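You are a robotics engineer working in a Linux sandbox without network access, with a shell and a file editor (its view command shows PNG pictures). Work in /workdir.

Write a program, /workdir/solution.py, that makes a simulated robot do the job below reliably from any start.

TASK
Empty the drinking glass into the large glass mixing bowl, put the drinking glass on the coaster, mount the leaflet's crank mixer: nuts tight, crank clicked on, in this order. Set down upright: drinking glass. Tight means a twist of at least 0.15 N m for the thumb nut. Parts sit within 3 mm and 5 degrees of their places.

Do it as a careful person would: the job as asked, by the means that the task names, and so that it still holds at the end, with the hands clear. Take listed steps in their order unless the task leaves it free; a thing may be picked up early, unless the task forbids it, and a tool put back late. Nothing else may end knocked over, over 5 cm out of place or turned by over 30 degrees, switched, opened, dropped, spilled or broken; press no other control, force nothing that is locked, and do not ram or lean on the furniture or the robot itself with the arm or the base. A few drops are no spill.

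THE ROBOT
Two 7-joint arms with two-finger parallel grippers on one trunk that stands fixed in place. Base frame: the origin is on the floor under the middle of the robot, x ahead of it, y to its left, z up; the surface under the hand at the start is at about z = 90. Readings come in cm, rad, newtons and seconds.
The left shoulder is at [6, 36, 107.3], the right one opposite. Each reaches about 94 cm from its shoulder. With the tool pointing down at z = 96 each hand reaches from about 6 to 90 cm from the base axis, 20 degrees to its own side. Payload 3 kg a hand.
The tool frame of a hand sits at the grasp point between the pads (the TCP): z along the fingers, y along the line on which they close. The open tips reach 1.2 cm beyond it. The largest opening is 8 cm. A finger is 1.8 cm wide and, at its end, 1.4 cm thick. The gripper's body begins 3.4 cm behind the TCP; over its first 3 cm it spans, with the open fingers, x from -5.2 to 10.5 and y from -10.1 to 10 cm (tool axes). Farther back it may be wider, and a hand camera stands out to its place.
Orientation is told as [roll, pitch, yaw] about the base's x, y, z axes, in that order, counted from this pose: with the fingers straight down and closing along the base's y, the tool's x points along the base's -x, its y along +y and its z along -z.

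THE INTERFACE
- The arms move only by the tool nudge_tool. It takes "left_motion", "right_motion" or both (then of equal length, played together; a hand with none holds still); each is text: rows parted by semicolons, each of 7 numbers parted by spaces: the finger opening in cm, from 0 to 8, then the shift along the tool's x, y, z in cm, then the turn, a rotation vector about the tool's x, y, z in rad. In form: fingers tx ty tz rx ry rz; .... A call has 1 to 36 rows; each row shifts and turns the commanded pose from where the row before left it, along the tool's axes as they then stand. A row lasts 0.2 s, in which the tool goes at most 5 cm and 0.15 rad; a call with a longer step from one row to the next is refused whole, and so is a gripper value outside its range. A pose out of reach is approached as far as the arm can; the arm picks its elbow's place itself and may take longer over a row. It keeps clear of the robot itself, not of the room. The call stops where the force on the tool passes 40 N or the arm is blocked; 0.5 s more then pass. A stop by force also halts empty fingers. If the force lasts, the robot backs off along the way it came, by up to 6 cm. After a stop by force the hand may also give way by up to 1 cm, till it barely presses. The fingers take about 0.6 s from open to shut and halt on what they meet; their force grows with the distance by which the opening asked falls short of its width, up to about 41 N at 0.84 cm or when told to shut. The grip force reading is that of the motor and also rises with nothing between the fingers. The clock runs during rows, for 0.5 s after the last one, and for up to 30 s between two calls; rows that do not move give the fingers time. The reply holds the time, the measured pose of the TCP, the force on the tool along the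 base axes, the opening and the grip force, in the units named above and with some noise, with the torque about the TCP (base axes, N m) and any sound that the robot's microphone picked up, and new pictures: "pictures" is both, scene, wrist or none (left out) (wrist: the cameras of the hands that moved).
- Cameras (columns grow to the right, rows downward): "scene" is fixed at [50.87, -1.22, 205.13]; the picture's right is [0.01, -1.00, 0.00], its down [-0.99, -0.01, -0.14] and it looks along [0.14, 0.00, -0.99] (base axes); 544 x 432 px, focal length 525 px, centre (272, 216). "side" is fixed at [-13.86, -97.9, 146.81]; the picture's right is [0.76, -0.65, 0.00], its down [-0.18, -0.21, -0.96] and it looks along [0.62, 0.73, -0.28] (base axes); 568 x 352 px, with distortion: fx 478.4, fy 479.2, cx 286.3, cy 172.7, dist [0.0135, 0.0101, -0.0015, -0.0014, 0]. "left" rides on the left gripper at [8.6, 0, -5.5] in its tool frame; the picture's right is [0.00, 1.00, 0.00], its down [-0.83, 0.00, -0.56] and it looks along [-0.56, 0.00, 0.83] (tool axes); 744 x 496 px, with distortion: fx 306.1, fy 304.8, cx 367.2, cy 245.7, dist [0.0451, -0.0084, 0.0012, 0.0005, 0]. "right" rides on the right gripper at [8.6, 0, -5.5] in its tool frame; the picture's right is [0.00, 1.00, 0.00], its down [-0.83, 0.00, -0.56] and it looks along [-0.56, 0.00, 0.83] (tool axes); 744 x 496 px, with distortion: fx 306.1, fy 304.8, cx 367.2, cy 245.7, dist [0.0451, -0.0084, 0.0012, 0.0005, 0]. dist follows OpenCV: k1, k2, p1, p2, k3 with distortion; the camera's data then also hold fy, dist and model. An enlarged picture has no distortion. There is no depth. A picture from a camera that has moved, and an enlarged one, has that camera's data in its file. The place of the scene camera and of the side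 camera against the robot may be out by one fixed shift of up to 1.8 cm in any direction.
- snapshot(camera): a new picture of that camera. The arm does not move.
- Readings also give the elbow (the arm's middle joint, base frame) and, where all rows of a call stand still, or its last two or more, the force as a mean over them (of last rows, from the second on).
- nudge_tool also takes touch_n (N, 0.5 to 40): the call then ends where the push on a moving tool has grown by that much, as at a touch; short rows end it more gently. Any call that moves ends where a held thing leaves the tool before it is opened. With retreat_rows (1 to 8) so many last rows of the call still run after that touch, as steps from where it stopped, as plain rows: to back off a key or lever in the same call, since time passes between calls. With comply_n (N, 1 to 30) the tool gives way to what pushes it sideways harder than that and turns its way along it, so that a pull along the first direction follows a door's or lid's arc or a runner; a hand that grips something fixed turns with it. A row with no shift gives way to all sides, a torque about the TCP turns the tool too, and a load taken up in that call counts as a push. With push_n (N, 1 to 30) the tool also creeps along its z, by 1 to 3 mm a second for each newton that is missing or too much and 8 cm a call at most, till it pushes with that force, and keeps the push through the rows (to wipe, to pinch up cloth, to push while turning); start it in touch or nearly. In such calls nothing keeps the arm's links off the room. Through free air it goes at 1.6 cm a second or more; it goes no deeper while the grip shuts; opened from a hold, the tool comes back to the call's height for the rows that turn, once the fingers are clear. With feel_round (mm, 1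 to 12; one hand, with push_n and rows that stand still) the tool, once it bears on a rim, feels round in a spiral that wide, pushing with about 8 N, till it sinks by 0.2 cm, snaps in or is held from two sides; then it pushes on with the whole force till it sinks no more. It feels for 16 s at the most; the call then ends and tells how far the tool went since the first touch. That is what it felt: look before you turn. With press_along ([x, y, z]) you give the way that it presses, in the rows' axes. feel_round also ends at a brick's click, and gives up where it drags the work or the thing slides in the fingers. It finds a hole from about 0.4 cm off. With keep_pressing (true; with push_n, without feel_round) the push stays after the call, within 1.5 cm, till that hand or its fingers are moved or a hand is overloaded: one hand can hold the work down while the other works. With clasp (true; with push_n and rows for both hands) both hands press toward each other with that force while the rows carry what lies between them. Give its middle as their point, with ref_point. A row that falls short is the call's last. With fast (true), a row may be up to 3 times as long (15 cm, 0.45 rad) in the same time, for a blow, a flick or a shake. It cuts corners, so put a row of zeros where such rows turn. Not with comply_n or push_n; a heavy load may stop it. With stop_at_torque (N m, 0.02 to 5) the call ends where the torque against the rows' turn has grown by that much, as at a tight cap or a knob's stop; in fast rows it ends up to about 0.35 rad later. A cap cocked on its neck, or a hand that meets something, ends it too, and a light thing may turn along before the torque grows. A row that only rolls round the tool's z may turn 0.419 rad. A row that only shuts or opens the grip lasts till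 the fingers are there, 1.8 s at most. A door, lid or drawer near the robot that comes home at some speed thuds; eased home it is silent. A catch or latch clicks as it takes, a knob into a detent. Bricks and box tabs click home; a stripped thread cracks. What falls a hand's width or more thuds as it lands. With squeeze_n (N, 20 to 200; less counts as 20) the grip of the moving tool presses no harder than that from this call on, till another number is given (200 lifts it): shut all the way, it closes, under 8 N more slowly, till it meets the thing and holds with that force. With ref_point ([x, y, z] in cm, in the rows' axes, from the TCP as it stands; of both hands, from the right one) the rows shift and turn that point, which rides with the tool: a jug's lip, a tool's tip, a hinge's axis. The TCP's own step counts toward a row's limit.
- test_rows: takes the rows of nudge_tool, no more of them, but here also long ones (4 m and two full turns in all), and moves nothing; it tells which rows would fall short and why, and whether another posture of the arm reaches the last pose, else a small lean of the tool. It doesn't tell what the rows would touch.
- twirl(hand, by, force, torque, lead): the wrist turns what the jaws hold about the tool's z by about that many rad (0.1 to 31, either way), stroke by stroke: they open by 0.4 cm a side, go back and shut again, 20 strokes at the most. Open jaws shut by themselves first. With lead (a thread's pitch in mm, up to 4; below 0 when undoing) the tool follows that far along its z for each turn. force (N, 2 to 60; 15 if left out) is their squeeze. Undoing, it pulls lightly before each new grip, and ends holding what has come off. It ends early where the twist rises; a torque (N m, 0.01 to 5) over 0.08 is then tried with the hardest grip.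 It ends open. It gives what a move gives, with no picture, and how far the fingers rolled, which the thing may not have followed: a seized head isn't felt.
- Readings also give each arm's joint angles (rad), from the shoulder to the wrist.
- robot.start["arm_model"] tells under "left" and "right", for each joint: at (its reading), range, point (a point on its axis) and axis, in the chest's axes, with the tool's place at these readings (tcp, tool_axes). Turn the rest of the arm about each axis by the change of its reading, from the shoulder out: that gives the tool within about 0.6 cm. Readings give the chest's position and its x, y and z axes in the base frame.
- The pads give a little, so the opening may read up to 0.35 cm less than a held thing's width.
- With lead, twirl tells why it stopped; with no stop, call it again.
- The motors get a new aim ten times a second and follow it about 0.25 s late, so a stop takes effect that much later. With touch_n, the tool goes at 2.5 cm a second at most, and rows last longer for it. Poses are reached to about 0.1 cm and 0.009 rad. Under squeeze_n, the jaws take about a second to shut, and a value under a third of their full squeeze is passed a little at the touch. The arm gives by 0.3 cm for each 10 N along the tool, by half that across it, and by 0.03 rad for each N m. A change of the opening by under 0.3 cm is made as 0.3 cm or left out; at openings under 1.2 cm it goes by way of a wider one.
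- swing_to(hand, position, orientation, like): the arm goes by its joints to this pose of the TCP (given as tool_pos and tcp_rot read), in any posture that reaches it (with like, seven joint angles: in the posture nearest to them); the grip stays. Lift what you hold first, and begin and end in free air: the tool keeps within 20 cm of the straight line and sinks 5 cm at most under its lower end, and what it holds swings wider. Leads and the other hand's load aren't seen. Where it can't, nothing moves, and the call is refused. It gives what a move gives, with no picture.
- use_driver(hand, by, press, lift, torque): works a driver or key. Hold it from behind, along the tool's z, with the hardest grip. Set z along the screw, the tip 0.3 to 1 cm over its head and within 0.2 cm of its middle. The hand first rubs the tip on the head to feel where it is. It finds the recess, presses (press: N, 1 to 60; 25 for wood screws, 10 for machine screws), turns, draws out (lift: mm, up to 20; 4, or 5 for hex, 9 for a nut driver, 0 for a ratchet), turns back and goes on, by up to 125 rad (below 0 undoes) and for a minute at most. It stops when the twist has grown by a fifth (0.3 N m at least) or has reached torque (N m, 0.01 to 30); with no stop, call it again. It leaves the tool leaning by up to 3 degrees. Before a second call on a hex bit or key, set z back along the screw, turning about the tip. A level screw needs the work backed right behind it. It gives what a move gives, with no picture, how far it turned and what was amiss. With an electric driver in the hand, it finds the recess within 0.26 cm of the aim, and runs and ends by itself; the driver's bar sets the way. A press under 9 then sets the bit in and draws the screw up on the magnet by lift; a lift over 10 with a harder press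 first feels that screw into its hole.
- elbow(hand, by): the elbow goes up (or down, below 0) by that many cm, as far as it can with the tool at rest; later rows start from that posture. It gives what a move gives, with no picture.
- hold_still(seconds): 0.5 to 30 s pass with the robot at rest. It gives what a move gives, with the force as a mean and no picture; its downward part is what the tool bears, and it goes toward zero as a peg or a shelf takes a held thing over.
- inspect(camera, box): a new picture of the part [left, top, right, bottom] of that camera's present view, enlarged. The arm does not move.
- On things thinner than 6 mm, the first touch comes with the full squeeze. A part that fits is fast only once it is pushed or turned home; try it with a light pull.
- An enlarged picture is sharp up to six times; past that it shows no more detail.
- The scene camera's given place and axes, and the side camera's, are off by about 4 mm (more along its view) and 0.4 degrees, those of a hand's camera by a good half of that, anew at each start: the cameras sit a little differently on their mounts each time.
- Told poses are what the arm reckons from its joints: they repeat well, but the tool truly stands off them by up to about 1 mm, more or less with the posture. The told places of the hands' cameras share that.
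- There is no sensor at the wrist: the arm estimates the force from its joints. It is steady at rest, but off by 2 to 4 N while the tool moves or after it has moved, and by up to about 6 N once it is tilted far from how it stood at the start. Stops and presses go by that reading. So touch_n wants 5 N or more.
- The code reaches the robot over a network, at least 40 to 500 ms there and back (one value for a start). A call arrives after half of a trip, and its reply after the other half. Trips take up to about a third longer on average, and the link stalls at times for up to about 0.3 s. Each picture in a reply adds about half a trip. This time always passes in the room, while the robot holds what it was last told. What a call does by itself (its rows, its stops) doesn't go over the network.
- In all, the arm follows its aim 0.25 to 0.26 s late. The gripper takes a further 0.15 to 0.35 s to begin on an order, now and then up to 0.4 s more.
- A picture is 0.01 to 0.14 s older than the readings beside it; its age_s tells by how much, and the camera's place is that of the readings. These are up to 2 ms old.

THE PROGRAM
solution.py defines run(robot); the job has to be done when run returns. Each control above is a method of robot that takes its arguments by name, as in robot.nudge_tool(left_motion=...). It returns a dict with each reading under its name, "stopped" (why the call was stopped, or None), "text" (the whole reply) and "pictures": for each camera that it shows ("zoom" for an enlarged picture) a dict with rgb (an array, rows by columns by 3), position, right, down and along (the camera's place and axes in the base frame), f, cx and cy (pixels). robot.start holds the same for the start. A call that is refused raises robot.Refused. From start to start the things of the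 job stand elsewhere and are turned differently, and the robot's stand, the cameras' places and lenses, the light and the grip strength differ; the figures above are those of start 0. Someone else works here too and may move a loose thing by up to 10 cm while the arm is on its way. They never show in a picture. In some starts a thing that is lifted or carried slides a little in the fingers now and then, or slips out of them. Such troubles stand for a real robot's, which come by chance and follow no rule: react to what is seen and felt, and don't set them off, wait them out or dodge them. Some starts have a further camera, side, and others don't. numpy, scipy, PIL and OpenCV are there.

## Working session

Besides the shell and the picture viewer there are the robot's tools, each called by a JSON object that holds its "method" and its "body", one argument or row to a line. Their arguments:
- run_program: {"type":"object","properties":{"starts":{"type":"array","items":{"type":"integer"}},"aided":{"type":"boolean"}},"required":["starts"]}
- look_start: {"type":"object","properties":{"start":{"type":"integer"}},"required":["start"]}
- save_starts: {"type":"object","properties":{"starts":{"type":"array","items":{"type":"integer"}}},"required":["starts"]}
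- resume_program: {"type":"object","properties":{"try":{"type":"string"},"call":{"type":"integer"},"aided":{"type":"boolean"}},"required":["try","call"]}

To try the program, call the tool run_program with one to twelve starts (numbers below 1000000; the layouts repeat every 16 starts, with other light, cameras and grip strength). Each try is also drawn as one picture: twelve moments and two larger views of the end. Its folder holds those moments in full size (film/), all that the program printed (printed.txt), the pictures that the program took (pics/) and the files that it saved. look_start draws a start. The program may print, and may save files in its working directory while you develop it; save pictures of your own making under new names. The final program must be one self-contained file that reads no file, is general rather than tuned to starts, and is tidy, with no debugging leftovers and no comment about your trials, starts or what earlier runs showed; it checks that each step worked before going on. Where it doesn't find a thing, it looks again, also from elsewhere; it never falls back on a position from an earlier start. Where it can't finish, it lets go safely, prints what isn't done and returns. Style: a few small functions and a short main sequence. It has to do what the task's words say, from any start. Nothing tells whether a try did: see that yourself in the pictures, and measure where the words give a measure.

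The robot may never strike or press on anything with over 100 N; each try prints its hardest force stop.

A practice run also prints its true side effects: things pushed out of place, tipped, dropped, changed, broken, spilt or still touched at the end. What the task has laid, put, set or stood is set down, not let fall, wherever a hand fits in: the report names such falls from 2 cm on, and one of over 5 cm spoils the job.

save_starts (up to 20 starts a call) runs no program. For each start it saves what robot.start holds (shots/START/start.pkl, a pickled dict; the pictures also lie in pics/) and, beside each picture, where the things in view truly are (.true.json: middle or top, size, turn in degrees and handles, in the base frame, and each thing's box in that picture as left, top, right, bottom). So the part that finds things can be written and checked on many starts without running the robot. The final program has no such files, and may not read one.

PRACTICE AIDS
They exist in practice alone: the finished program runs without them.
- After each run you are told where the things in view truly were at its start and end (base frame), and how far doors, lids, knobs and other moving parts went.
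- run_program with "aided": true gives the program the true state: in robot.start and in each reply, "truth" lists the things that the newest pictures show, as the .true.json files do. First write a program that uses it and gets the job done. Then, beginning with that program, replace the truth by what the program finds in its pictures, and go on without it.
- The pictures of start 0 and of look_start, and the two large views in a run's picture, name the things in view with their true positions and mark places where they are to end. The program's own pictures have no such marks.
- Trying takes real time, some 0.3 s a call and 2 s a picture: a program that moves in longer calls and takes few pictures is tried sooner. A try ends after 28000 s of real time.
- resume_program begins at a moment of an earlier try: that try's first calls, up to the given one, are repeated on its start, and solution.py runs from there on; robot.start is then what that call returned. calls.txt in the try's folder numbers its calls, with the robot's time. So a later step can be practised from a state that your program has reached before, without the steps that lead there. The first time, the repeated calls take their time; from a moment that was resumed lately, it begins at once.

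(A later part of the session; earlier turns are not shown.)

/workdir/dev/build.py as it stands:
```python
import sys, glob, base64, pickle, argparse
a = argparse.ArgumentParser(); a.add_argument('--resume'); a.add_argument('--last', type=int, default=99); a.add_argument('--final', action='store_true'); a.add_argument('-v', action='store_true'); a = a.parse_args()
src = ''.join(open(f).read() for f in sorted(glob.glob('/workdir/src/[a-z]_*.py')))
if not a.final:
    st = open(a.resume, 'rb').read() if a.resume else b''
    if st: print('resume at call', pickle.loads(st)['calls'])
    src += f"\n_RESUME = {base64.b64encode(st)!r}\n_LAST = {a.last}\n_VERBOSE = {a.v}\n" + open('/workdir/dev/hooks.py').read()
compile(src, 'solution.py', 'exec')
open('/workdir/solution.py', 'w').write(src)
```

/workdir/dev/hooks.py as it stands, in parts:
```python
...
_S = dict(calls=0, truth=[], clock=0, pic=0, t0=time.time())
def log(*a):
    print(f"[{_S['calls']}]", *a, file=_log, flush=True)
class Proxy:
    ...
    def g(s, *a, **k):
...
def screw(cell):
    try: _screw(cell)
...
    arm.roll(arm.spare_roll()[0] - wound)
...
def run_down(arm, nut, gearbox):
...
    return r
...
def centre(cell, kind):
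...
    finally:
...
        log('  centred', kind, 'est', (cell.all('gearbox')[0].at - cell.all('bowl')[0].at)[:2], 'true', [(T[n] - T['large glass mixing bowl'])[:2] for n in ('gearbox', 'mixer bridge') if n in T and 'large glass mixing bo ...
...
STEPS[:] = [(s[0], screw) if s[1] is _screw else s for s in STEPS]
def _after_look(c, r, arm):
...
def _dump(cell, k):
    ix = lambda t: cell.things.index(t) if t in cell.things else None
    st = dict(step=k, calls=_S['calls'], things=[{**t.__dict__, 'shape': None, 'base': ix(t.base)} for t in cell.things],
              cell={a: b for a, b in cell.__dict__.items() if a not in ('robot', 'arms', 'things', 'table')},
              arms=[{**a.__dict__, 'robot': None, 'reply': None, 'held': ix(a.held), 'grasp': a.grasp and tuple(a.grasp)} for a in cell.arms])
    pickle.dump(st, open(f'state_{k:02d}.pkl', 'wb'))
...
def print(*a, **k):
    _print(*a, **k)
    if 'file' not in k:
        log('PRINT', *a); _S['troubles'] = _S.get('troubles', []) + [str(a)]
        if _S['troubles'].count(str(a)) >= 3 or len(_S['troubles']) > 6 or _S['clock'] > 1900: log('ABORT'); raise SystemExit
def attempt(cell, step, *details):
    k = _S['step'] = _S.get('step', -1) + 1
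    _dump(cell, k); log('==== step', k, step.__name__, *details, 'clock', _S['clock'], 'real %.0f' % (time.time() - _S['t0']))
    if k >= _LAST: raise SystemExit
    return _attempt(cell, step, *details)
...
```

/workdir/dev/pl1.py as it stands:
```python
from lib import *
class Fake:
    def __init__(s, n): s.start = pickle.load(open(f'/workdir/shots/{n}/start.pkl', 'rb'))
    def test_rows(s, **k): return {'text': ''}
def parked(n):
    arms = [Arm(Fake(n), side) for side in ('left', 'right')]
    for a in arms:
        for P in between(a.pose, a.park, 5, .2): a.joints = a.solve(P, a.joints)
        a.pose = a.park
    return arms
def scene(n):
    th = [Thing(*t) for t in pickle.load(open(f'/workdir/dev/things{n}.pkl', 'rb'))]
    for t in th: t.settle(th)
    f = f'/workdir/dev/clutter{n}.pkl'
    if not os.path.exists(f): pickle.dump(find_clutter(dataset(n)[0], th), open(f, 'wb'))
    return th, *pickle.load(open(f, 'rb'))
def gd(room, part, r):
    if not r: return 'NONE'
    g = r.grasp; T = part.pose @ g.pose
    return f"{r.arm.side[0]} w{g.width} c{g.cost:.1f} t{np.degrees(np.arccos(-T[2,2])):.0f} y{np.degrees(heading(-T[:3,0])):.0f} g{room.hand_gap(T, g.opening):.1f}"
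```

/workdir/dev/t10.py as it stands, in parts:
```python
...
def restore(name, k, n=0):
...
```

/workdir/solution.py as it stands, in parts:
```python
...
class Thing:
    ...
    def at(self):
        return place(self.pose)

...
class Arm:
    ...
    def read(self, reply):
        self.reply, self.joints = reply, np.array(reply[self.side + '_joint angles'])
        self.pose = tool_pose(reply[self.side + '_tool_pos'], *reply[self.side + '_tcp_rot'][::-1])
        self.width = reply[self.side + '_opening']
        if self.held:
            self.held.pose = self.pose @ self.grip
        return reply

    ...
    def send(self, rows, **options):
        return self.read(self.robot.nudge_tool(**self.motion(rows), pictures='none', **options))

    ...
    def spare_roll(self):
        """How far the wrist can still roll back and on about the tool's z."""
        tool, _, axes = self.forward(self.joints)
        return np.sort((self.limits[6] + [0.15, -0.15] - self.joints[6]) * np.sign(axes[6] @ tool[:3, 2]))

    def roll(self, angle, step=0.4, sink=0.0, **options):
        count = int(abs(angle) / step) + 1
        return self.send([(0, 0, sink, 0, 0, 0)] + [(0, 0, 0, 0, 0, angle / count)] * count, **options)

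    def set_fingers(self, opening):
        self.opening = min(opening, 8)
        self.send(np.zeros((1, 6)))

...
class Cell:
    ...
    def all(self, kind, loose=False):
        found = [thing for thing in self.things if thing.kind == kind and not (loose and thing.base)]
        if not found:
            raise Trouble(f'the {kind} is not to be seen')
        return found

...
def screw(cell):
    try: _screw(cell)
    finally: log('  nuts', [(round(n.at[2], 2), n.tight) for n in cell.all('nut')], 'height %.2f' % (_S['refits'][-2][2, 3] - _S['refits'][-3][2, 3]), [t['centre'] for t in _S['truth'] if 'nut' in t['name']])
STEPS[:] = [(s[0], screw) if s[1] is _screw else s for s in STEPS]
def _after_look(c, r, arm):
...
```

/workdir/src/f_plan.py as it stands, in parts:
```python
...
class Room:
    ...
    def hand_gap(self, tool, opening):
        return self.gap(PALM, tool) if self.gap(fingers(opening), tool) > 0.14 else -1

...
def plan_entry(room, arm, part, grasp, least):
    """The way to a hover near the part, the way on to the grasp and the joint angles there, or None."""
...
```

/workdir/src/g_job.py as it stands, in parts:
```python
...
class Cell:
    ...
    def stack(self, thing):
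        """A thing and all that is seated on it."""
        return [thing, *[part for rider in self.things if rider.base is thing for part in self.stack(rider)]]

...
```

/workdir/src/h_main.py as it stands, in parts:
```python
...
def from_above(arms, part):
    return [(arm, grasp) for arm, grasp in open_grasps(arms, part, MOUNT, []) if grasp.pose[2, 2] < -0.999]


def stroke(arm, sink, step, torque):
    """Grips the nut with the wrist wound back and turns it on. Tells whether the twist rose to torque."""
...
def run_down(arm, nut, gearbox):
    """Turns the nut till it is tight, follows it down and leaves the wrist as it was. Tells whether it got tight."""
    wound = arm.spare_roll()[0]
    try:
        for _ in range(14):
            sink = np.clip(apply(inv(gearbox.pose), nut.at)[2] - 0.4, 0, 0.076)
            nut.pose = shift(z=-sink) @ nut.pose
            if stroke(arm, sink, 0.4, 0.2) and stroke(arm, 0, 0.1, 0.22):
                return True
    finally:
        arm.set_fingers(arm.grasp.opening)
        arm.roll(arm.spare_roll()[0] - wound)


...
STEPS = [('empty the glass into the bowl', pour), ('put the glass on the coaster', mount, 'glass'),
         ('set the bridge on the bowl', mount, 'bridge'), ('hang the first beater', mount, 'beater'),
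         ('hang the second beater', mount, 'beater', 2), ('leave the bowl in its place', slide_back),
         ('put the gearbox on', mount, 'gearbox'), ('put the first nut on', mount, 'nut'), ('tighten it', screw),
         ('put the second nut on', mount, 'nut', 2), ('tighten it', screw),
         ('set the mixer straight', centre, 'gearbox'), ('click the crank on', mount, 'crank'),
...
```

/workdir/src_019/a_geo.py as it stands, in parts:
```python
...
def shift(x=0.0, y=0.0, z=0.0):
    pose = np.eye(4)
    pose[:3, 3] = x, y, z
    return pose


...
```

```bash
cd /workdir; python - <<'E'
def sub(f, a, b):
    s = open(f).read(); assert s.count(a) == 1, (f, a, s.count(a)); open(f, 'w').write(s.replace(a, b))
sub('src/h_main.py', "stroke(arm, sink, 0.4, 0.2) and stroke(arm, 0, 0.1, 0.22)", "stroke(arm, sink, 0.4, 0.27) and stroke(arm, 0, 0.1, 0.3)")
h = 'dev/hooks.py'
sub(h, """    finally: log('  nuts', [(round(n.at[2], 2), n.tight) for n in cell.all('nut')], 'height %.2f' % (_S['refits'][-2][2, 3] - _S['refits'][-3][2, 3]), [t['centre'] for t in _S['truth'] if 'nut' in t['name']])
""", """    finally: log('  nuts', [(round(n.at[2] - cell.all('gearbox')[0].at[2], 2), n.tight) for n in cell.all('nut')], [t['centre'] for t in _S['truth'] if 'nut' in t['name']])
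def _probe(arm, tag, n):
    wound = arm.spare_roll()[0]; arm.roll(wound + 0.5); m = lambda: arm.reply[arm.side + '_moment'][2]
    arm.send(np.zeros((3, 6))); out = [m()]; arm.set_fingers(0); arm.send(np.zeros((3, 6))); out.append(m()); q = arm.joints[6]
    for _ in range(n):
        arm.send([(0, 0, 0, 0, 0, 0.03)] + [(0,) * 6] * 2); out.append((round(abs(arm.joints[6] - q), 3).item(), m()))
        if abs(m() - out[1]) > 0.9: break
    f = arm.reply[arm.side + '_finger_force']; arm.set_fingers(arm.grasp.opening); arm.send(np.zeros((3, 6))); log('   PROBE', tag, arm.side, 'grip', f, out, m())
    arm.roll(arm.spare_roll()[0] - wound)
_run_down = run_down
def run_down(arm, nut, gearbox):
    first = _S['downs'] = _S.get('downs', 0) + 1
    if first == 1 and _PROBE: _probe(arm, 'loose', 6)
    r = _run_down(arm, nut, gearbox); log('   ran down', r)
    if first == 1 and _PROBE: _probe(arm, 'tight', 14)
    return r
_PROBE = True
_centre = centre
def centre(cell, kind):
    try: _centre(cell, kind)
    finally:
        T = {t['name']: np.array(t['centre']) for t in _S['truth'] if 'centre' in t}
        log('  centred', kind, 'est', (cell.all('gearbox')[0].at - cell.all('bowl')[0].at)[:2], 'true', [(T[n] - T['large glass mixing bowl'])[:2] for n in ('gearbox', 'mixer bridge') if n in T and 'large glass mixing bowl' in T])
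STEPS[:] = [(s[0], centre, *s[2:]) if s[1] is _centre else s for s in STEPS]
""")
sub(h, ">= 3 or len(_S['troubles']) > 6 or _S['clock'] > 1900", ">= 4 or len(_S['troubles']) > 10 or _S['clock'] > 2400")
E
python dev/build.py; python -m pyflakes solution.py 2>/dev/null | head
```

```text
(no output)
```

{"method": "run_program", "body": {
  "starts": [24,27,28,29,30,31,32,42],
  "aided": true
}}

```text
start 24: the program ran to its end; ended at 108 s after 51 calls; force stops 0; side effects: oil glass is still touched; picture: runs/023_start24/film.png
truly, at the start (base frame, cm): drinking glass middle [69.7, -13.8, 95.4], turned -85.0 degrees; large glass mixing bowl middle [65.0, 5.0, 95.2], turned -90.0 degrees; coaster top [71.2, -27.1, 90.5], turned -119.0 degrees; mixer bridge middle [59.0, 36.5, 93.3], turned 0.0 degrees; beater middle [68.9, 24.8, 97.4], turned -90.0 degrees; beater middle [79.1, 28.8, 92.1], turned -134.0 degrees; gearbox middle [49.2, 22.0, 93.1], turned 9.0 degrees; thumb nut middle [48.5, -15.4, 91.6], turned -86.0 degrees; thumb nut middle [49.0, -22.4, 91.6], turned -86.0 degrees; crank middle [55.8, -15.9, 92.0], turned 179.0 degrees; mixer board middle [62.5, 31.0, 95.6], turned -90.0 degrees; balloon whisk middle [62.8, 47.5, 92.2], turned 4.0 degrees; mixer leaflet middle [94.1, 12.3, 103.3], turned -89.0 degrees
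truly, at the end (base frame, cm): drinking glass middle [62.2, -0.4, 108.2], turned 85.0 degrees; large glass mixing bowl middle [65.0, 5.0, 95.2], turned -90.0 degrees; coaster top [71.2, -27.1, 90.5], turned -119.0 degrees; mixer bridge middle [59.0, 36.5, 93.3], turned 0.0 degrees; beater middle [68.9, 24.8, 97.4], turned -90.0 degrees; beater middle [79.1, 28.8, 92.1], turned -134.0 degrees; gearbox middle [49.2, 22.0, 93.1], turned 9.0 degrees; thumb nut middle [48.5, -15.4, 91.6], turned -86.0 degrees; thumb nut middle [49.0, -22.4, 91.6], turned -86.0 degrees; crank middle [55.8, -15.9, 92.0], turned 179.0 degrees; crank board middle [52.3, -18.6, 90.8], turned -86.0 degrees; coaster middle [71.2, -27.1, 90.3], turned -119.0 degrees; mixer leaflet middle [94.1, 12.3, 103.3], turned -89.0 degrees; mixer board middle [62.5, 31.0, 95.6], turned -90.0 degrees; balloon whisk middle [62.8, 47.5, 92.2], turned 4.0 degrees; kitchen scale tare button middle [49.4, 67.5, 91.9], slid to -0.0 (shut 0.0, open 0.2)
truly, parts that move: kitchen scale tare button slides from 0 (shut) to 2 (open) mm: -0 at the start, -0 to -0 on the way, -0 at the end
~~~~~~~~~~~^^^^^^^^^^^^^^^^^^^^^^^^^^^^^^^^^^^^^^
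_pickle.PicklingError: Can't pickle <class '<run_path>.Seat'>: import of module '<run_path>' failed

start 27: the program ran to its end; ended at 119 s after 51 calls; force stops 0; side effects: oil glass is still touched; picture: runs/023_start27/film.png
truly, at the start (base frame, cm): drinking glass middle [76.5, -18.3, 95.4], turned -99.0 degrees; large glass mixing bowl middle [70.0, 0.0, 95.2], turned -90.0 degrees; coaster top [75.0, -31.7, 90.5], turned -94.0 degrees; mixer bridge middle [66.2, 31.3, 93.3], turned 0.0 degrees; beater middle [76.1, 19.6, 97.4], turned -90.0 degrees; beater middle [87.6, 30.4, 92.0], turned 22.0 degrees; gearbox middle [63.1, 20.8, 93.1], turned 0.0 degrees; thumb nut middle [53.9, -20.6, 91.6], turned -91.0 degrees; thumb nut middle [53.7, -27.6, 91.6], turned -91.0 degrees; crank middle [59.8, -25.4, 92.0], turned 65.0 degrees
truly, at the end (base frame, cm): drinking glass middle [66.8, -4.1, 108.0], turned 80.0 degrees; large glass mixing bowl middle [70.0, 0.0, 95.2], turned -90.0 degrees; coaster top [75.0, -31.7, 90.5], turned -94.0 degrees; mixer bridge middle [66.2, 31.3, 93.3], turned 0.0 degrees; beater middle [76.1, 19.6, 97.4], turned -90.0 degrees; beater middle [87.6, 30.4, 92.0], turned 22.0 degrees; gearbox middle [63.1, 20.8, 93.1], turned 0.0 degrees; thumb nut middle [53.9, -20.6, 91.6], turned -91.0 degrees; thumb nut middle [53.7, -27.6, 91.6], turned -91.0 degrees; crank middle [59.8, -25.4, 92.0], turned 65.0 degrees; crank board middle [57.3, -24.2, 90.8], turned -91.0 degrees; mixer leaflet middle [99.2, 2.7, 103.3], turned -90.0 degrees; coaster middle [75.0, -31.7, 90.3], turned -94.0 degrees; mixer board middle [69.7, 25.8, 95.6], turned -90.0 degrees; balloon whisk middle [67.8, 42.5, 92.2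], turned 4.0 degrees
~~~~~~~~~~~^^^^^^^^^^^^^^^^^^^^^^^^^^^^^^^^^^^^^^
_pickle.PicklingError: Can't pickle <class '<run_path>.Seat'>: import of module '<run_path>' failed

start 28: the program ran to its end; ended at 113 s after 51 calls; force stops 0; side effects: oil glass is still touched; picture: runs/023_start28/film.png
truly, at the start (base frame, cm): drinking glass middle [69.5, -13.2, 95.4], turned 164.0 degrees; large glass mixing bowl middle [65.0, 5.0, 95.2], turned -90.0 degrees; coaster top [69.0, -29.1, 90.5], turned -107.0 degrees; mixer bridge middle [59.0, 36.5, 93.3], turned 0.0 degrees; beater middle [68.9, 24.8, 97.4], turned -90.0 degrees; beater middle [75.7, 24.8, 97.4], turned -90.0 degrees; gearbox middle [56.0, 22.7, 93.1], turned -162.0 degrees; thumb nut middle [48.7, -16.0, 91.6], turned -90.0 degrees; thumb nut middle [47.4, -24.4, 91.6], turned 55.0 degrees; crank middle [54.7, -20.6, 92.0], turned 174.0 degrees; mixer board middle [62.5, 31.0, 95.6], turned -90.0 degrees; glass flour bowl middle [59.0, -41.5, 94.5], turned -70.0 degrees
truly, at the end (base frame, cm): drinking glass middle [61.8, 0.5, 108.1], turned -11.0 degrees; large glass mixing bowl middle [65.0, 5.0, 95.2], turned -90.0 degrees; coaster top [69.0, -29.1, 90.5], turned -107.0 degrees; mixer bridge middle [59.0, 36.5, 93.3], turned 0.0 degrees; beater middle [68.9, 24.8, 97.4], turned -90.0 degrees; beater middle [75.7, 24.8, 97.4], turned -90.0 degrees; gearbox middle [56.0, 22.7, 93.1], turned -162.0 degrees; thumb nut middle [48.7, -16.0, 91.6], turned -90.0 degrees; thumb nut middle [47.4, -24.4, 91.6], turned 55.0 degrees; crank middle [54.7, -20.6, 92.0], turned 174.0 degrees; crank board middle [52.2, -19.5, 90.8], turned -90.0 degrees; mixer leaflet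 middle [94.9, 5.9, 103.3], turned -92.0 degrees; mixer board middle [62.5, 31.0, 95.6], turned -90.0 degrees; coaster middle [69.0, -29.1, 90.3], turned -107.0 degrees; balloon whisk middle [62.8, 47.5, 92.2], turned 4.0 degrees; kitchen scale tare button middle [49.4, 67.5, 91.9], slid to -0.0 (shut 0.0, open 0.2)
truly, parts that move: kitchen scale tare button slides from 0 (shut) to 2 (open) mm: -0 at the start, -0 to -0 on the way, -0 at the end
~~~~~~~~~~~^^^^^^^^^^^^^^^^^^^^^^^^^^^^^^^^^^^^^^
_pickle.PicklingError: Can't pickle <class '<run_path>.Seat'>: import of module '<run_path>' failed

start 29: the program ran to its end; ended at 109 s after 51 calls; force stops 0; side effects: oil glass is still touched; picture: runs/023_start29/film.png
truly, at the start (base frame, cm): drinking glass middle [70.7, -19.3, 95.4], turned -91.0 degrees; large glass mixing bowl middle [50.3, 0.1, 95.2], turned -86.0 degrees; coaster top [70.4, -31.5, 90.5], turned -117.0 degrees; mixer bridge middle [51.9, 23.6, 92.9], turned 11.0 degrees; beater middle [74.3, 17.8, 92.4], turned -159.0 degrees; beater middle [69.5, 33.0, 92.4], turned 114.0 degrees; gearbox middle [72.1, -2.7, 92.3], turned -54.0 degrees; thumb nut middle [49.8, -19.9, 91.6], turned -91.0 degrees; thumb nut middle [49.7, -26.9, 91.6], turned -91.0 degrees; crank middle [56.2, -23.5, 93.1], turned -91.0 degrees; glass flour bowl middle [59.0, -46.5, 94.5], turned -70.0 degrees; mixer board middle [62.5, 26.0, 95.6], turned -90.0 degrees; coaster middle [70.4, -31.5, 90.3], turned -117.0 degrees; crank board middle [53.2, -23.4, 90.8], turned -91.0 degrees; balloon whisk middle [62.8, 42.5, 92.2], turned 4.0 degrees
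truly, at the end (base frame, cm): drinking glass middle [46.4, -8.6, 106.8], turned 68.0 degrees; large glass mixing bowl middle [50.3, 0.1, 95.2], turned -86.0 degrees; coaster top [70.4, -31.5, 90.5], turned -117.0 degrees; mixer bridge middle [51.9, 23.6, 92.9], turned 11.0 degrees; beater middle [74.3, 17.8, 92.4], turned -159.0 degrees; beater middle [69.5, 33.0, 92.4], turned 114.0 degrees; gearbox middle [72.1, -2.7, 92.3], turned -54.0 degrees; thumb nut middle [49.8, -19.9, 91.6], turned -91.0 degrees; thumb nut middle [49.7, -26.9, 91.6], turned -91.0 degrees; crank middle [56.2, -23.5, 93.1], turned -91.0 degrees; crank board middle [53.2, -23.4, 90.8], turned -91.0 degrees; coaster middle [70.4, -31.5, 90.3], turned -117.0 degrees; balloon whisk middle [62.8, 42.5, 92.2], turned 4.0 degrees; kitchen scale tare button middle [49.4, 62.5, 91.9], slid to -0.0 (shut 0.0, open 0.2); mixer board middle [62.5, 26.0, 95.6], turned -90.0 degrees; glass flour bowl middle [59.0, -46.5, 94.5], turned -70.0 degrees
truly, parts that move: kitchen scale tare button slides from 0 (shut) to 2 (open) mm: -0 at the start, -0 to -0 on the way, -0 at the end
~~~~~~~~~~~^^^^^^^^^^^^^^^^^^^^^^^^^^^^^^^^^^^^^^
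_pickle.PicklingError: Can't pickle <class '<run_path>.Seat'>: import of module '<run_path>' failed

start 30: the program ran to its end; ended at 107 s after 51 calls; force stops 0; side effects: oil glass is still touched; picture: runs/023_start30/film.png
truly, at the start (base frame, cm): drinking glass middle [76.9, -12.7, 95.4], turned -94.0 degrees; large glass mixing bowl middle [65.0, 5.0, 95.2], turned -90.0 degrees; coaster top [75.5, -24.6, 90.5], turned -106.0 degrees; mixer bridge middle [59.0, 36.5, 93.3], turned 0.0 degrees; beater middle [68.9, 24.8, 97.4], turned -90.0 degrees; beater middle [75.7, 24.8, 97.4], turned -90.0 degrees; gearbox middle [55.9, 26.0, 93.1], turned 0.0 degrees; thumb nut middle [49.9, -17.6, 91.6], turned 10.0 degrees; thumb nut middle [56.4, -21.3, 91.6], turned -24.0 degrees; crank middle [57.1, -14.6, 91.9], turned -164.0 degrees; glass flour bowl middle [59.0, -41.5, 94.5], turned -70.0 degrees; crank board middle [53.5, -19.4, 90.8], turned -89.0 degrees; coaster middle [75.5, -24.6, 90.3], turned -106.0 degrees; mixer board middle [62.5, 31.0, 95.6], turned -90.0 degrees; little glass dish middle [73.8, -51.5, 92.3], turned -90.0 degrees
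truly, at the end (base frame, cm): drinking glass middle [61.9, 0.4, 108.1], turned 90.0 degrees; large glass mixing bowl middle [65.0, 5.0, 95.2], turned -90.0 degrees; coaster top [75.5, -24.6, 90.5], turned -106.0 degrees; mixer bridge middle [59.0, 36.5, 93.3], turned 0.0 degrees; beater middle [68.9, 24.8, 97.4], turned -90.0 degrees; beater middle [75.7, 24.8, 97.4], turned -90.0 degrees; gearbox middle [55.9, 26.0, 93.1], turned 0.0 degrees; thumb nut middle [49.9, -17.6, 91.6], turned 10.0 degrees; thumb nut middle [56.4, -21.3, 91.6], turned -24.0 degrees; crank middle [57.1, -14.6, 91.9], turned -164.0 degrees; crank board middle [53.5, -19.4, 90.8], turned -89.0 degrees; coaster middle [75.5, -24.6, 90.3], turned -106.0 degrees; mixer board middle [62.5, 31.0, 95.6], turned -90.0 degrees; mixer leaflet middle [96.6, 5.4, 103.3], turned -101.0 degrees; balloon whisk middle [62.8, 47.5, 92.2], turned 4.0 degrees; kitchen scale tare button middle [49.4, 67.5, 91.9], slid to -0.0 (shut 0.0, open 0.2)
truly, parts that move: kitchen scale tare button slides from 0 (shut) to 2 (open) mm: -0 at the start, -0 to -0 on the way, -0 at the end
~~~~~~~~~~~^^^^^^^^^^^^^^^^^^^^^^^^^^^^^^^^^^^^^^
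_pickle.PicklingError: Can't pickle <class '<run_path>.Seat'>: import of module '<run_path>' failed

start 31: the program ran to its end; ended at 109 s after 51 calls; force stops 0; side effects: oil glass is still touched; picture: runs/023_start31/film.png
truly, at the start (base frame, cm): drinking glass middle [68.5, -18.2, 95.4], turned -86.0 degrees; large glass mixing bowl middle [65.0, 0.0, 95.2], turned -90.0 degrees; coaster top [70.0, -33.0, 90.5], turned -64.0 degrees; mixer bridge middle [59.0, 31.5, 93.3], turned 0.0 degrees; beater middle [79.1, 28.9, 92.0], turned 47.0 degrees; beater middle [46.9, 9.9, 91.6], turned -40.0 degrees; gearbox middle [55.9, 21.0, 93.1], turned 0.0 degrees; thumb nut middle [48.1, -21.0, 91.6], turned -86.0 degrees; thumb nut middle [50.8, -25.1, 91.6], turned 110.0 degrees; crank middle [54.9, -24.0, 93.1], turned -86.0 degrees; glass flour bowl middle [59.0, -46.5, 94.5], turned -70.0 degrees; crank board middle [51.9, -24.2, 90.8], turned -86.0 degrees; mixer board middle [62.5, 26.0, 95.6], turned -90.0 degrees; coaster middle [70.0, -33.0, 90.3], turned -64.0 degrees
truly, at the end (base frame, cm): drinking glass middle [61.8, -4.4, 108.1], turned 95.0 degrees; large glass mixing bowl middle [65.0, 0.0, 95.2], turned -90.0 degrees; coaster top [70.0, -33.0, 90.5], turned -64.0 degrees; mixer bridge middle [59.0, 31.5, 93.3], turned 0.0 degrees; beater middle [79.1, 28.9, 92.0], turned 47.0 degrees; beater middle [46.9, 9.9, 91.6], turned -40.0 degrees; gearbox middle [55.9, 21.0, 93.1], turned 0.0 degrees; thumb nut middle [48.1, -21.0, 91.6], turned -86.0 degrees; thumb nut middle [50.8, -25.1, 91.6], turned 110.0 degrees; crank middle [54.9, -24.0, 93.1], turned -86.0 degrees; crank board middle [51.9, -24.2,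 90.8], turned -86.0 degrees; mixer leaflet middle [92.0, 3.0, 103.3], turned -90.0 degrees; coaster middle [70.0, -33.0, 90.3], turned -64.0 degrees; mixer board middle [62.5, 26.0, 95.6], turned -90.0 degrees; balloon whisk middle [62.8, 42.5, 92.2], turned 4.0 degrees; kitchen scale tare button middle [49.4, 62.5, 91.9], slid to -0.0 (shut 0.0, open 0.2)
truly, parts that move: kitchen scale tare button slides from 0 (shut) to 2 (open) mm: -0 at the start, -0 to -0 on the way, -0 at the end
~~~~~~~~~~~^^^^^^^^^^^^^^^^^^^^^^^^^^^^^^^^^^^^^^
_pickle.PicklingError: Can't pickle <class '<run_path>.Seat'>: import of module '<run_path>' failed

start 32: the program ran to its end; ended at 118 s after 51 calls; force stops 0; side effects: oil glass is still touched; picture: runs/023_start32/film.png
truly, at the start (base frame, cm): drinking glass middle [75.4, -22.1, 95.4], turned -91.0 degrees; large glass mixing bowl middle [75.0, -5.0, 95.2], turned -90.0 degrees; coaster top [82.5, -35.5, 90.5], turned -105.0 degrees; mixer bridge middle [69.0, 26.5, 93.3], turned 0.0 degrees; beater middle [74.0, 8.8, 92.0], turned 107.0 degrees; beater middle [88.8, 24.4, 92.0], turned -138.0 degrees; gearbox middle [60.6, 17.1, 93.1], turned 169.0 degrees; thumb nut middle [59.1, -25.4, 91.6], turned -87.0 degrees; thumb nut middle [61.1, -30.3, 91.6], turned 165.0 degrees; crank middle [66.2, -25.7, 92.0], turned -70.0 degrees; crank board middle [62.8, -28.7, 90.8], turned -87.0 degrees
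truly, at the end (base frame, cm): drinking glass middle [71.0, -10.0, 108.1], turned 23.0 degrees; large glass mixing bowl middle [75.0, -5.0, 95.2], turned -90.0 degrees; coaster top [82.5, -35.5, 90.5], turned -105.0 degrees; mixer bridge middle [69.0, 26.5, 93.3], turned 0.0 degrees; beater middle [74.0, 8.8, 92.0], turned 107.0 degrees; beater middle [88.8, 24.4, 92.0], turned -138.0 degrees; gearbox middle [60.6, 17.1, 93.1], turned 169.0 degrees; thumb nut middle [59.1, -25.4, 91.6], turned -87.0 degrees; thumb nut middle [61.1, -30.3, 91.6], turned 165.0 degrees; crank middle [66.2, -25.7, 92.0], turned -70.0 degrees; crank board middle [62.8, -28.7, 90.8], turned -87.0 degrees; coaster middle [82.5, -35.5, 90.3], turned -105.0 degrees; mixer board middle [72.5, 21.0, 95.6], turned -90.0 degrees; mixer leaflet middle [106.0, -3.0, 103.3], turned -94.0 degrees; kitchen scale tare button middle [59.4, 57.5, 91.9], slid to -0.0 (shut 0.0, open 0.2); glass flour bowl middle [69.0, -51.5, 94.5], turned -70.0 degrees
truly, parts that move: kitchen scale tare button slides from 0 (shut) to 2 (open) mm: -0 at the start, -0 to -0 on the way, -0 at the end
~~~~~~~~~~~^^^^^^^^^^^^^^^^^^^^^^^^^^^^^^^^^^^^^^
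_pickle.PicklingError: Can't pickle <class '<run_path>.Seat'>: import of module '<run_path>' failed

start 42: the program ran to its end; ended at 114 s after 51 calls; force stops 0; side effects: oil glass is still touched; picture: runs/023_start42/film.png
truly, at the start (base frame, cm): drinking glass middle [73.8, -13.8, 95.4], turned -97.0 degrees; large glass mixing bowl middle [70.0, 5.0, 95.2], turned -90.0 degrees; coaster top [80.2, -28.1, 90.5], turned -109.0 degrees; mixer bridge middle [64.0, 36.5, 93.3], turned 0.0 degrees; beater middle [80.2, 21.5, 92.1], turned 0.0 degrees; beater middle [81.4, 30.0, 92.4], turned -113.0 degrees; gearbox middle [60.9, 26.0, 93.1], turned 0.0 degrees; thumb nut middle [53.7, -16.0, 91.6], turned -90.0 degrees; thumb nut middle [53.7, -23.0, 91.6], turned -90.0 degrees; crank middle [62.6, -17.9, 92.0], turned 116.0 degrees; crank board middle [57.2, -19.5, 90.8], turned -90.0 degrees
truly, at the end (base frame, cm): drinking glass middle [67.0, -0.4, 108.1], turned 70.0 degrees; large glass mixing bowl middle [70.0, 5.0, 95.2], turned -90.0 degrees; coaster top [80.2, -28.1, 90.5], turned -109.0 degrees; mixer bridge middle [64.0, 36.5, 93.3], turned 0.0 degrees; beater middle [80.2, 21.5, 92.1], turned 0.0 degrees; beater middle [81.4, 30.0, 92.4], turned -113.0 degrees; gearbox middle [60.9, 26.0, 93.1], turned 0.0 degrees; thumb nut middle [53.7, -16.0, 91.6], turned -90.0 degrees; thumb nut middle [53.7, -23.0, 91.6], turned -90.0 degrees; crank middle [62.6, -17.9, 92.0], turned 116.0 degrees; crank board middle [57.2, -19.5, 90.8], turned -90.0 degrees; mixer leaflet middle [100.9, 6.1, 103.3], turned -84.0 degrees; coaster middle [80.2, -28.1, 90.3], turned -109.0 degrees; mixer board middle [67.5, 31.0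, 95.6], turned -90.0 degrees; balloon whisk middle [67.8, 47.5, 92.2], turned 4.0 degrees; glass flour bowl middle [64.0, -41.5, 94.5], turned -70.0 degrees
~~~~~~~~~~~^^^^^^^^^^^^^^^^^^^^^^^^^^^^^^^^^^^^^^
_pickle.PicklingError: Can't pickle <class '<run_path>.Seat'>: import of module '<run_path>' failed
```

```bash
cd /workdir; python - <<'E'
s = open('dev/hooks.py').read()
s = s.replace("cell={a: b for a, b in cell.__dict__.items() if a not in", "cell={a: None if a == 'planned' else b for a, b in cell.__dict__.items() if a not in")
s = s.replace("    _dump(cell, k); log(", "    try: _dump(cell, k)\n    except Exception as e: log('no dump', e)\n    log(")
open('dev/hooks.py', 'w').write(s)
E
python dev/build.py; cat > dev/t12.py <<'E'
from t10 import *
import pl1
n = '022_start22'
c = restore(n, 12); c.clutter = np.c_[c.clutter, np.full(len(c.clutter), 93.)]
crank = c.all('crank')[0]; g = c.all('gearbox')[0]; crank.base = g; crank.pose = g.pose @ shift(z=3.4)
room = c.room(*c.stack(g))
for arm, grasp in from_above(c.arms, crank):
    e = plan_entry(room, arm, crank, grasp, .3); print(arm.side, bool(e), room.hand_gap(crank.pose @ grasp.pose, grasp.opening))
E
cd dev; python t12.py
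```

```text
right True 1.5
right True 1.5
left True 1.5
left True 1.5
```

{"method": "run_program", "body": {
  "starts": [24,27,28,29,30,31,32,42],
  "aided": true
}}

```text
start 24: the program ran to its end; ended at 968 s after 600 calls; force stops 0; side effects: none; picture: runs/024_start24/film.png
truly, at the start (base frame, cm): drinking glass middle [69.7, -13.8, 95.4], turned -85.0 degrees; large glass mixing bowl middle [65.0, 5.0, 95.2], turned -90.0 degrees; coaster top [71.2, -27.1, 90.5], turned -119.0 degrees; mixer bridge middle [59.0, 36.5, 93.3], turned 0.0 degrees; beater middle [68.9, 24.8, 97.4], turned -90.0 degrees; beater middle [79.1, 28.8, 92.1], turned -134.0 degrees; gearbox middle [49.2, 22.0, 93.1], turned 9.0 degrees; thumb nut middle [48.5, -15.4, 91.6], turned -86.0 degrees; thumb nut middle [49.0, -22.4, 91.6], turned -86.0 degrees; crank middle [55.8, -15.9, 92.0], turned 179.0 degrees; mixer board middle [62.5, 31.0, 95.6], turned -90.0 degrees; balloon whisk middle [62.8, 47.5, 92.2], turned 4.0 degrees; mixer leaflet middle [94.1, 12.3, 103.3], turned -89.0 degrees
truly, at the end (base frame, cm): drinking glass middle [70.9, -27.1, 96.0], turned 95.0 degrees; large glass mixing bowl middle [65.0, 5.0, 95.2], turned -90.0 degrees; coaster top [71.2, -27.1, 90.5], turned -119.0 degrees; mixer bridge middle [65.1, 5.1, 101.6], turned 89.0 degrees; beater middle [65.2, 7.3, 97.5], turned -92.0 degrees; beater middle [65.2, 2.9, 97.5], turned 120.0 degrees; gearbox middle [65.1, 5.1, 104.3], turned 90.0 degrees; thumb nut middle [65.2, 13.3, 103.2], turned -116.0 degrees; thumb nut middle [65.0, -3.1, 103.2], turned -104.0 degrees; crank middle [65.1, 2.3, 107.7], turned -90.0 degrees; glass flour bowl middle [59.0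, -41.5, 94.5], turned -70.0 degrees; balloon whisk middle [62.8, 47.5, 92.2], turned 4.0 degrees; kitchen scale tare button middle [49.4, 67.5, 91.9], slid to -0.0 (shut 0.0, open 0.2)
truly, parts that move: kitchen scale tare button slides from 0 (shut) to 2 (open) mm: -0 at the start, -0 to -0 on the way, -0 at the end
the beater cannot be taken as planned
the left arm fell short: stopped in row 5 (left hand): the held thing left the tool; the commanded pose is now the measured one

start 27: the program ran to its end; ended at 1166 s after 633 calls; force stops 0; side effects: none; picture: runs/024_start27/film.png
truly, at the start (base frame, cm): drinking glass middle [76.5, -18.3, 95.4], turned -99.0 degrees; large glass mixing bowl middle [70.0, 0.0, 95.2], turned -90.0 degrees; coaster top [75.0, -31.7, 90.5], turned -94.0 degrees; mixer bridge middle [66.2, 31.3, 93.3], turned 0.0 degrees; beater middle [76.1, 19.6, 97.4], turned -90.0 degrees; beater middle [87.6, 30.4, 92.0], turned 22.0 degrees; gearbox middle [63.1, 20.8, 93.1], turned 0.0 degrees; thumb nut middle [53.9, -20.6, 91.6], turned -91.0 degrees; thumb nut middle [53.7, -27.6, 91.6], turned -91.0 degrees; crank middle [59.8, -25.4, 92.0], turned 65.0 degrees
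truly, at the end (base frame, cm): drinking glass middle [75.1, -31.7, 96.0], turned 66.0 degrees; large glass mixing bowl middle [70.0, 0.0, 95.2], turned -90.0 degrees; coaster top [75.0, -31.8, 90.5], turned -94.0 degrees; mixer bridge middle [70.0, 0.1, 101.6], turned 90.0 degrees; beater middle [70.0, 2.4, 97.5], turned -96.0 degrees; beater middle [70.0, -2.0, 97.5], turned 60.0 degrees; gearbox middle [70.0, 0.1, 104.3], turned -90.0 degrees; thumb nut middle [69.9, -8.1, 103.2], turned -133.0 degrees; thumb nut middle [70.1, 8.3, 103.2], turned 173.0 degrees; crank middle [70.0, -2.8, 107.7], turned -90.0 degrees; glass flour bowl middle [64.0, -46.5, 94.5], turned -70.0 degrees; balloon whisk middle [67.8, 42.5, 92.2], turned 4.0 degrees
truly, parts that move: kitchen scale tare button slides from 0 (shut) to 2 (open) mm: -0 at the start, -0 to -0 on the way, -0 at the end
the left arm fell short: stopped in row 5 (left hand): the held thing left the tool; the commanded pose is now the measured one

start 28: the program ran to its end; ended at 587 s after 388 calls; force stops 0; side effects: oil glass is still touched; picture: runs/024_start28/film.png
truly, at the start (base frame, cm): drinking glass middle [69.5, -13.2, 95.4], turned 164.0 degrees; large glass mixing bowl middle [65.0, 5.0, 95.2], turned -90.0 degrees; coaster top [69.0, -29.1, 90.5], turned -107.0 degrees; mixer bridge middle [59.0, 36.5, 93.3], turned 0.0 degrees; beater middle [68.9, 24.8, 97.4], turned -90.0 degrees; beater middle [75.7, 24.8, 97.4], turned -90.0 degrees; gearbox middle [56.0, 22.7, 93.1], turned -162.0 degrees; thumb nut middle [48.7, -16.0, 91.6], turned -90.0 degrees; thumb nut middle [47.4, -24.4, 91.6], turned 55.0 degrees; crank middle [54.7, -20.6, 92.0],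 turned 174.0 degrees; mixer board middle [62.5, 31.0, 95.6], turned -90.0 degrees; glass flour bowl middle [59.0, -41.5, 94.5], turned -70.0 degrees
truly, at the end (base frame, cm): drinking glass middle [67.3, -29.0, 96.8], turned -177.0 degrees; large glass mixing bowl middle [65.0, 5.0, 95.2], turned -90.0 degrees; coaster top [69.9, -28.3, 90.5], turned -106.0 degrees; mixer bridge middle [59.0, 36.5, 93.3], turned 0.0 degrees; beater middle [68.9, 24.8, 97.4], turned -90.0 degrees; beater middle [75.7, 24.8, 97.4], turned -90.0 degrees; gearbox middle [56.0, 22.7, 93.1], turned -162.0 degrees; thumb nut middle [48.7, -16.0, 91.6], turned -90.0 degrees; thumb nut middle [47.4, -24.4, 91.6], turned 55.0 degrees; crank middle [54.7, -20.6, 92.0], turned 174.0 degrees; coaster middle [69.9, -28.3, 90.3], turned -106.0 degrees; glass flour bowl middle [59.0, -41.5, 94.5], turned -70.0 degrees; crank board middle [52.2, -19.5, 90.8], turned -90.0 degrees; glass potato bowl middle [88.5, -38.0, 94.5], turned -40.0 degrees; little glass dish middle [73.8, -51.5, 92.3], turned -90.0 degrees; rubber spatula middle [58.0, -59.0, 90.6], turned 3.0 degrees
truly, parts that move: kitchen scale tare button slides from 0 (shut) to 2 (open) mm: -0 at the start, -0 to -0 on the way, -0 at the end
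the glass does not go home
the glass does not go home
the glass does not go home
the glass does not go home

start 29: the program ran to its end; ended at 950 s after 549 calls; force stops 0; side effects: none; picture: runs/024_start29/film.png
truly, at the start (base frame, cm): drinking glass middle [70.7, -19.3, 95.4], turned -91.0 degrees; large glass mixing bowl middle [50.3, 0.1, 95.2], turned -86.0 degrees; coaster top [70.4, -31.5, 90.5], turned -117.0 degrees; mixer bridge middle [51.9, 23.6, 92.9], turned 11.0 degrees; beater middle [74.3, 17.8, 92.4], turned -159.0 degrees; beater middle [69.5, 33.0, 92.4], turned 114.0 degrees; gearbox middle [72.1, -2.7, 92.3], turned -54.0 degrees; thumb nut middle [49.8, -19.9, 91.6], turned -91.0 degrees; thumb nut middle [49.7, -26.9, 91.6], turned -91.0 degrees; crank middle [56.2, -23.5, 93.1], turned -91.0 degrees; glass flour bowl middle [59.0, -46.5, 94.5], turned -70.0 degrees; mixer board middle [62.5, 26.0, 95.6], turned -90.0 degrees; coaster middle [70.4, -31.5, 90.3], turned -117.0 degrees; crank board middle [53.2, -23.4, 90.8], turned -91.0 degrees; balloon whisk middle [62.8, 42.5, 92.2], turned 4.0 degrees
truly, at the end (base frame, cm): drinking glass middle [70.5, -31.6, 96.0], turned 89.0 degrees; large glass mixing bowl middle [50.3, 0.1, 95.2], turned -86.0 degrees; coaster top [70.4, -31.6, 90.5], turned -116.0 degrees; mixer bridge middle [50.4, 0.1, 101.6], turned 89.0 degrees; beater middle [50.3, -2.1, 97.5], turned -1.0 degrees; beater middle [50.4, 2.2, 97.5], turned 72.0 degrees; gearbox middle [50.4, 0.2, 104.3], turned -91.0 degrees; thumb nut middle [50.3, -8.1, 103.2], turned -118.0 degrees; thumb nut middle [50.5, 8.3, 103.2], turned -138.0 degrees; crank middle [50.3, -2.7, 107.7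], turned -92.0 degrees; glass flour bowl middle [59.0, -46.5, 94.5], turned -70.0 degrees; balloon whisk middle [62.8, 42.5, 92.2], turned 4.0 degrees; kitchen scale tare button middle [49.4, 62.5, 91.9], slid to -0.0 (shut 0.0, open 0.2); tablespoon middle [59.0, 51.0, 90.9], turned -2.0 degrees; crank board middle [53.2, -23.4, 90.8], turned -91.0 degrees
truly, parts that move: kitchen scale tare button slides from 0 (shut) to 2 (open) mm: -0 at the start, -0 to -0 on the way, -0 at the end
the beater is not where it was

start 30: the program ran to its end; ended at 888 s after 555 calls; force stops 0; side effects: none; picture: runs/024_start30/film.png
truly, at the start (base frame, cm): drinking glass middle [76.9, -12.7, 95.4], turned -94.0 degrees; large glass mixing bowl middle [65.0, 5.0, 95.2], turned -90.0 degrees; coaster top [75.5, -24.6, 90.5], turned -106.0 degrees; mixer bridge middle [59.0, 36.5, 93.3], turned 0.0 degrees; beater middle [68.9, 24.8, 97.4], turned -90.0 degrees; beater middle [75.7, 24.8, 97.4], turned -90.0 degrees; gearbox middle [55.9, 26.0, 93.1], turned 0.0 degrees; thumb nut middle [49.9, -17.6, 91.6], turned 10.0 degrees; thumb nut middle [56.4, -21.3, 91.6], turned -24.0 degrees; crank middle [57.1, -14.6, 91.9], turned -164.0 degrees; glass flour bowl middle [59.0, -41.5, 94.5], turned -70.0 degrees; crank board middle [53.5, -19.4, 90.8], turned -89.0 degrees; coaster middle [75.5, -24.6, 90.3], turned -106.0 degrees; mixer board middle [62.5, 31.0, 95.6], turned -90.0 degrees; little glass dish middle [73.8, -51.5, 92.3], turned -90.0 degrees
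truly, at the end (base frame, cm): drinking glass middle [75.7, -24.6, 96.0], turned 86.0 degrees; large glass mixing bowl middle [65.0, 5.0, 95.2], turned -90.0 degrees; coaster top [75.6, -24.6, 90.5], turned -106.0 degrees; mixer bridge middle [65.1, 5.1, 101.6], turned -92.0 degrees; beater middle [65.2, 7.2, 97.5], turned -92.0 degrees; beater middle [65.2, 2.9, 97.5], turned -85.0 degrees; gearbox middle [65.1, 5.1, 104.3], turned 88.0 degrees; thumb nut middle [65.4, 13.2, 103.2], turned -20.0 degrees; thumb nut middle [64.8, -3.1, 103.2], turned -68.0 degrees; crank middle [65.0, 2.3, 107.7], turned -92.0 degrees; glass flour bowl middle [59.0, -41.5, 94.5], turned -70.0 degrees; balloon whisk middle [62.8, 47.5, 92.2], turned 4.0 degrees; kitchen scale tare button middle [49.4, 67.5, 91.9], slid to -0.0 (shut 0.0, open 0.2)
truly, parts that move: kitchen scale tare button slides from 0 (shut) to 2 (open) mm: -0 at the start, -0 to -0 on the way, -0 at the end

start 31: the program ran to its end; ended at 967 s after 583 calls; force stops 0; side effects: none; picture: runs/024_start31/film.png
truly, at the start (base frame, cm): drinking glass middle [68.5, -18.2, 95.4], turned -86.0 degrees; large glass mixing bowl middle [65.0, 0.0, 95.2], turned -90.0 degrees; coaster top [70.0, -33.0, 90.5], turned -64.0 degrees; mixer bridge middle [59.0, 31.5, 93.3], turned 0.0 degrees; beater middle [79.1, 28.9, 92.0], turned 47.0 degrees; beater middle [46.9, 9.9, 91.6], turned -40.0 degrees; gearbox middle [55.9, 21.0, 93.1], turned 0.0 degrees; thumb nut middle [48.1, -21.0, 91.6], turned -86.0 degrees; thumb nut middle [50.8, -25.1, 91.6], turned 110.0 degrees; crank middle [54.9, -24.0, 93.1], turned -86.0 degrees; glass flour bowl middle [59.0, -46.5, 94.5],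 turned -70.0 degrees; crank board middle [51.9, -24.2, 90.8], turned -86.0 degrees; mixer board middle [62.5, 26.0, 95.6], turned -90.0 degrees; coaster middle [70.0, -33.0, 90.3], turned -64.0 degrees
truly, at the end (base frame, cm): drinking glass middle [70.2, -33.0, 96.0], turned 80.0 degrees; large glass mixing bowl middle [65.0, 0.0, 95.2], turned -90.0 degrees; coaster top [70.1, -33.0, 90.5], turned -64.0 degrees; mixer bridge middle [64.8, 0.0, 101.6], turned -90.0 degrees; beater middle [64.8, -2.2, 97.5], turned -131.0 degrees; beater middle [64.8, 2.2, 97.5], turned -60.0 degrees; gearbox middle [64.9, 0.1, 104.3], turned 90.0 degrees; thumb nut middle [64.8, -8.2, 103.2], turned -135.0 degrees; thumb nut middle [64.8, 8.2, 103.2], turned 64.0 degrees; crank middle [64.8, -2.8, 107.7], turned -91.0 degrees; glass flour bowl middle [59.0, -46.5, 94.5], turned -70.0 degrees; balloon whisk middle [62.8, 42.5, 92.2], turned 4.0 degrees; kitchen scale tare button middle [49.4, 62.5, 91.9], slid to -0.0 (shut 0.0, open 0.2); crank board middle [51.9, -24.2, 90.8], turned -86.0 degrees; tablespoon middle [59.0, 51.0, 90.9], turned -2.0 degrees
truly, parts that move: kitchen scale tare button slides from 0 (shut) to 2 (open) mm: -0 at the start, -0 to -0 on the way, -0 at the end
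there is no way to lift the beater

start 32: the program ran to its end; ended at 329 s after 179 calls; force stops 0; side effects: oil glass broken; spilled 125 ml or g; oil glass was dropped, not set down; something was spilt; picture: runs/024_start32/film.png
truly, at the start (base frame, cm): drinking glass middle [75.4, -22.1, 95.4], turned -91.0 degrees; large glass mixing bowl middle [75.0, -5.0, 95.2], turned -90.0 degrees; coaster top [82.5, -35.5, 90.5], turned -105.0 degrees; mixer bridge middle [69.0, 26.5, 93.3], turned 0.0 degrees; beater middle [74.0, 8.8, 92.0], turned 107.0 degrees; beater middle [88.8, 24.4, 92.0], turned -138.0 degrees; gearbox middle [60.6, 17.1, 93.1], turned 169.0 degrees; thumb nut middle [59.1, -25.4, 91.6], turned -87.0 degrees; thumb nut middle [61.1, -30.3, 91.6], turned 165.0 degrees; crank middle [66.2, -25.7, 92.0], turned -70.0 degrees; crank board middle [62.8, -28.7, 90.8], turned -87.0 degrees
truly, at the end (base frame, cm): drinking glass middle [775.5, -107.7, -5995.3], turned -156.0 degrees; large glass mixing bowl middle [75.0, -5.0, 95.2], turned -90.0 degrees; coaster top [82.5, -35.5, 90.5], turned -105.0 degrees; mixer bridge middle [69.0, 26.5, 93.3], turned 0.0 degrees; beater middle [74.0, 8.8, 92.0], turned 107.0 degrees; beater middle [88.8, 24.4, 92.0], turned -138.0 degrees; gearbox middle [60.6, 17.1, 93.1], turned 169.0 degrees; thumb nut middle [59.1, -25.4, 91.6], turned -87.0 degrees; thumb nut middle [61.1, -30.3, 91.6], turned 165.0 degrees; crank middle [66.2, -25.7, 92.0], turned -70.0 degrees; kitchen scale tare button middle [59.4, 57.5, 91.9], slid to -0.0 (shut 0.0, open 0.2)
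truly, parts that move: kitchen scale tare button slides from 0 (shut) to 2 (open) mm: -0 at the start, -0 to -0 on the way, -0 at the end
the glass has slipped in the hand
the glass is not to be seen
the glass is not to be seen
the glass is not to be seen
the glass is not to be seen

start 42: the program ran to its end; ended at 1195 s after 658 calls; force stops 0; side effects: none; picture: runs/024_start42/film.png
truly, at the start (base frame, cm): drinking glass middle [73.8, -13.8, 95.4], turned -97.0 degrees; large glass mixing bowl middle [70.0, 5.0, 95.2], turned -90.0 degrees; coaster top [80.2, -28.1, 90.5], turned -109.0 degrees; mixer bridge middle [64.0, 36.5, 93.3], turned 0.0 degrees; beater middle [80.2, 21.5, 92.1], turned 0.0 degrees; beater middle [81.4, 30.0, 92.4], turned -113.0 degrees; gearbox middle [60.9, 26.0, 93.1], turned 0.0 degrees; thumb nut middle [53.7, -16.0, 91.6], turned -90.0 degrees; thumb nut middle [53.7, -23.0, 91.6], turned -90.0 degrees; crank middle [62.6, -17.9, 92.0], turned 116.0 degrees; crank board middle [57.2, -19.5, 90.8], turned -90.0 degrees
truly, at the end (base frame, cm): drinking glass middle [80.0, -28.0, 96.0], turned 53.0 degrees; large glass mixing bowl middle [69.9, 5.0, 95.2], turned -90.0 degrees; coaster top [80.2, -28.1, 90.5], turned -109.0 degrees; mixer bridge middle [70.0, 5.1, 101.6], turned 90.0 degrees; beater middle [69.9, 7.2, 97.5], turned 2.0 degrees; beater middle [70.0, 2.9, 97.5], turned 150.0 degrees; gearbox middle [70.0, 5.1, 104.3], turned 90.0 degrees; thumb nut middle [70.0, -3.1, 103.2], turned -143.0 degrees; thumb nut middle [70.0, 13.3, 103.2], turned -124.0 degrees; crank middle [70.0, 8.0, 107.7], turned 91.0 degrees; glass flour bowl middle [64.0, -41.5, 94.5], turned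 -70.0 degrees; balloon whisk middle [67.8, 47.5, 92.2], turned 4.0 degrees
truly, parts that move: kitchen scale tare button slides from 0 (shut) to 2 (open) mm: -0 at the start, -0 to -0 on the way, -0 at the end
no hand can get at the beater
```

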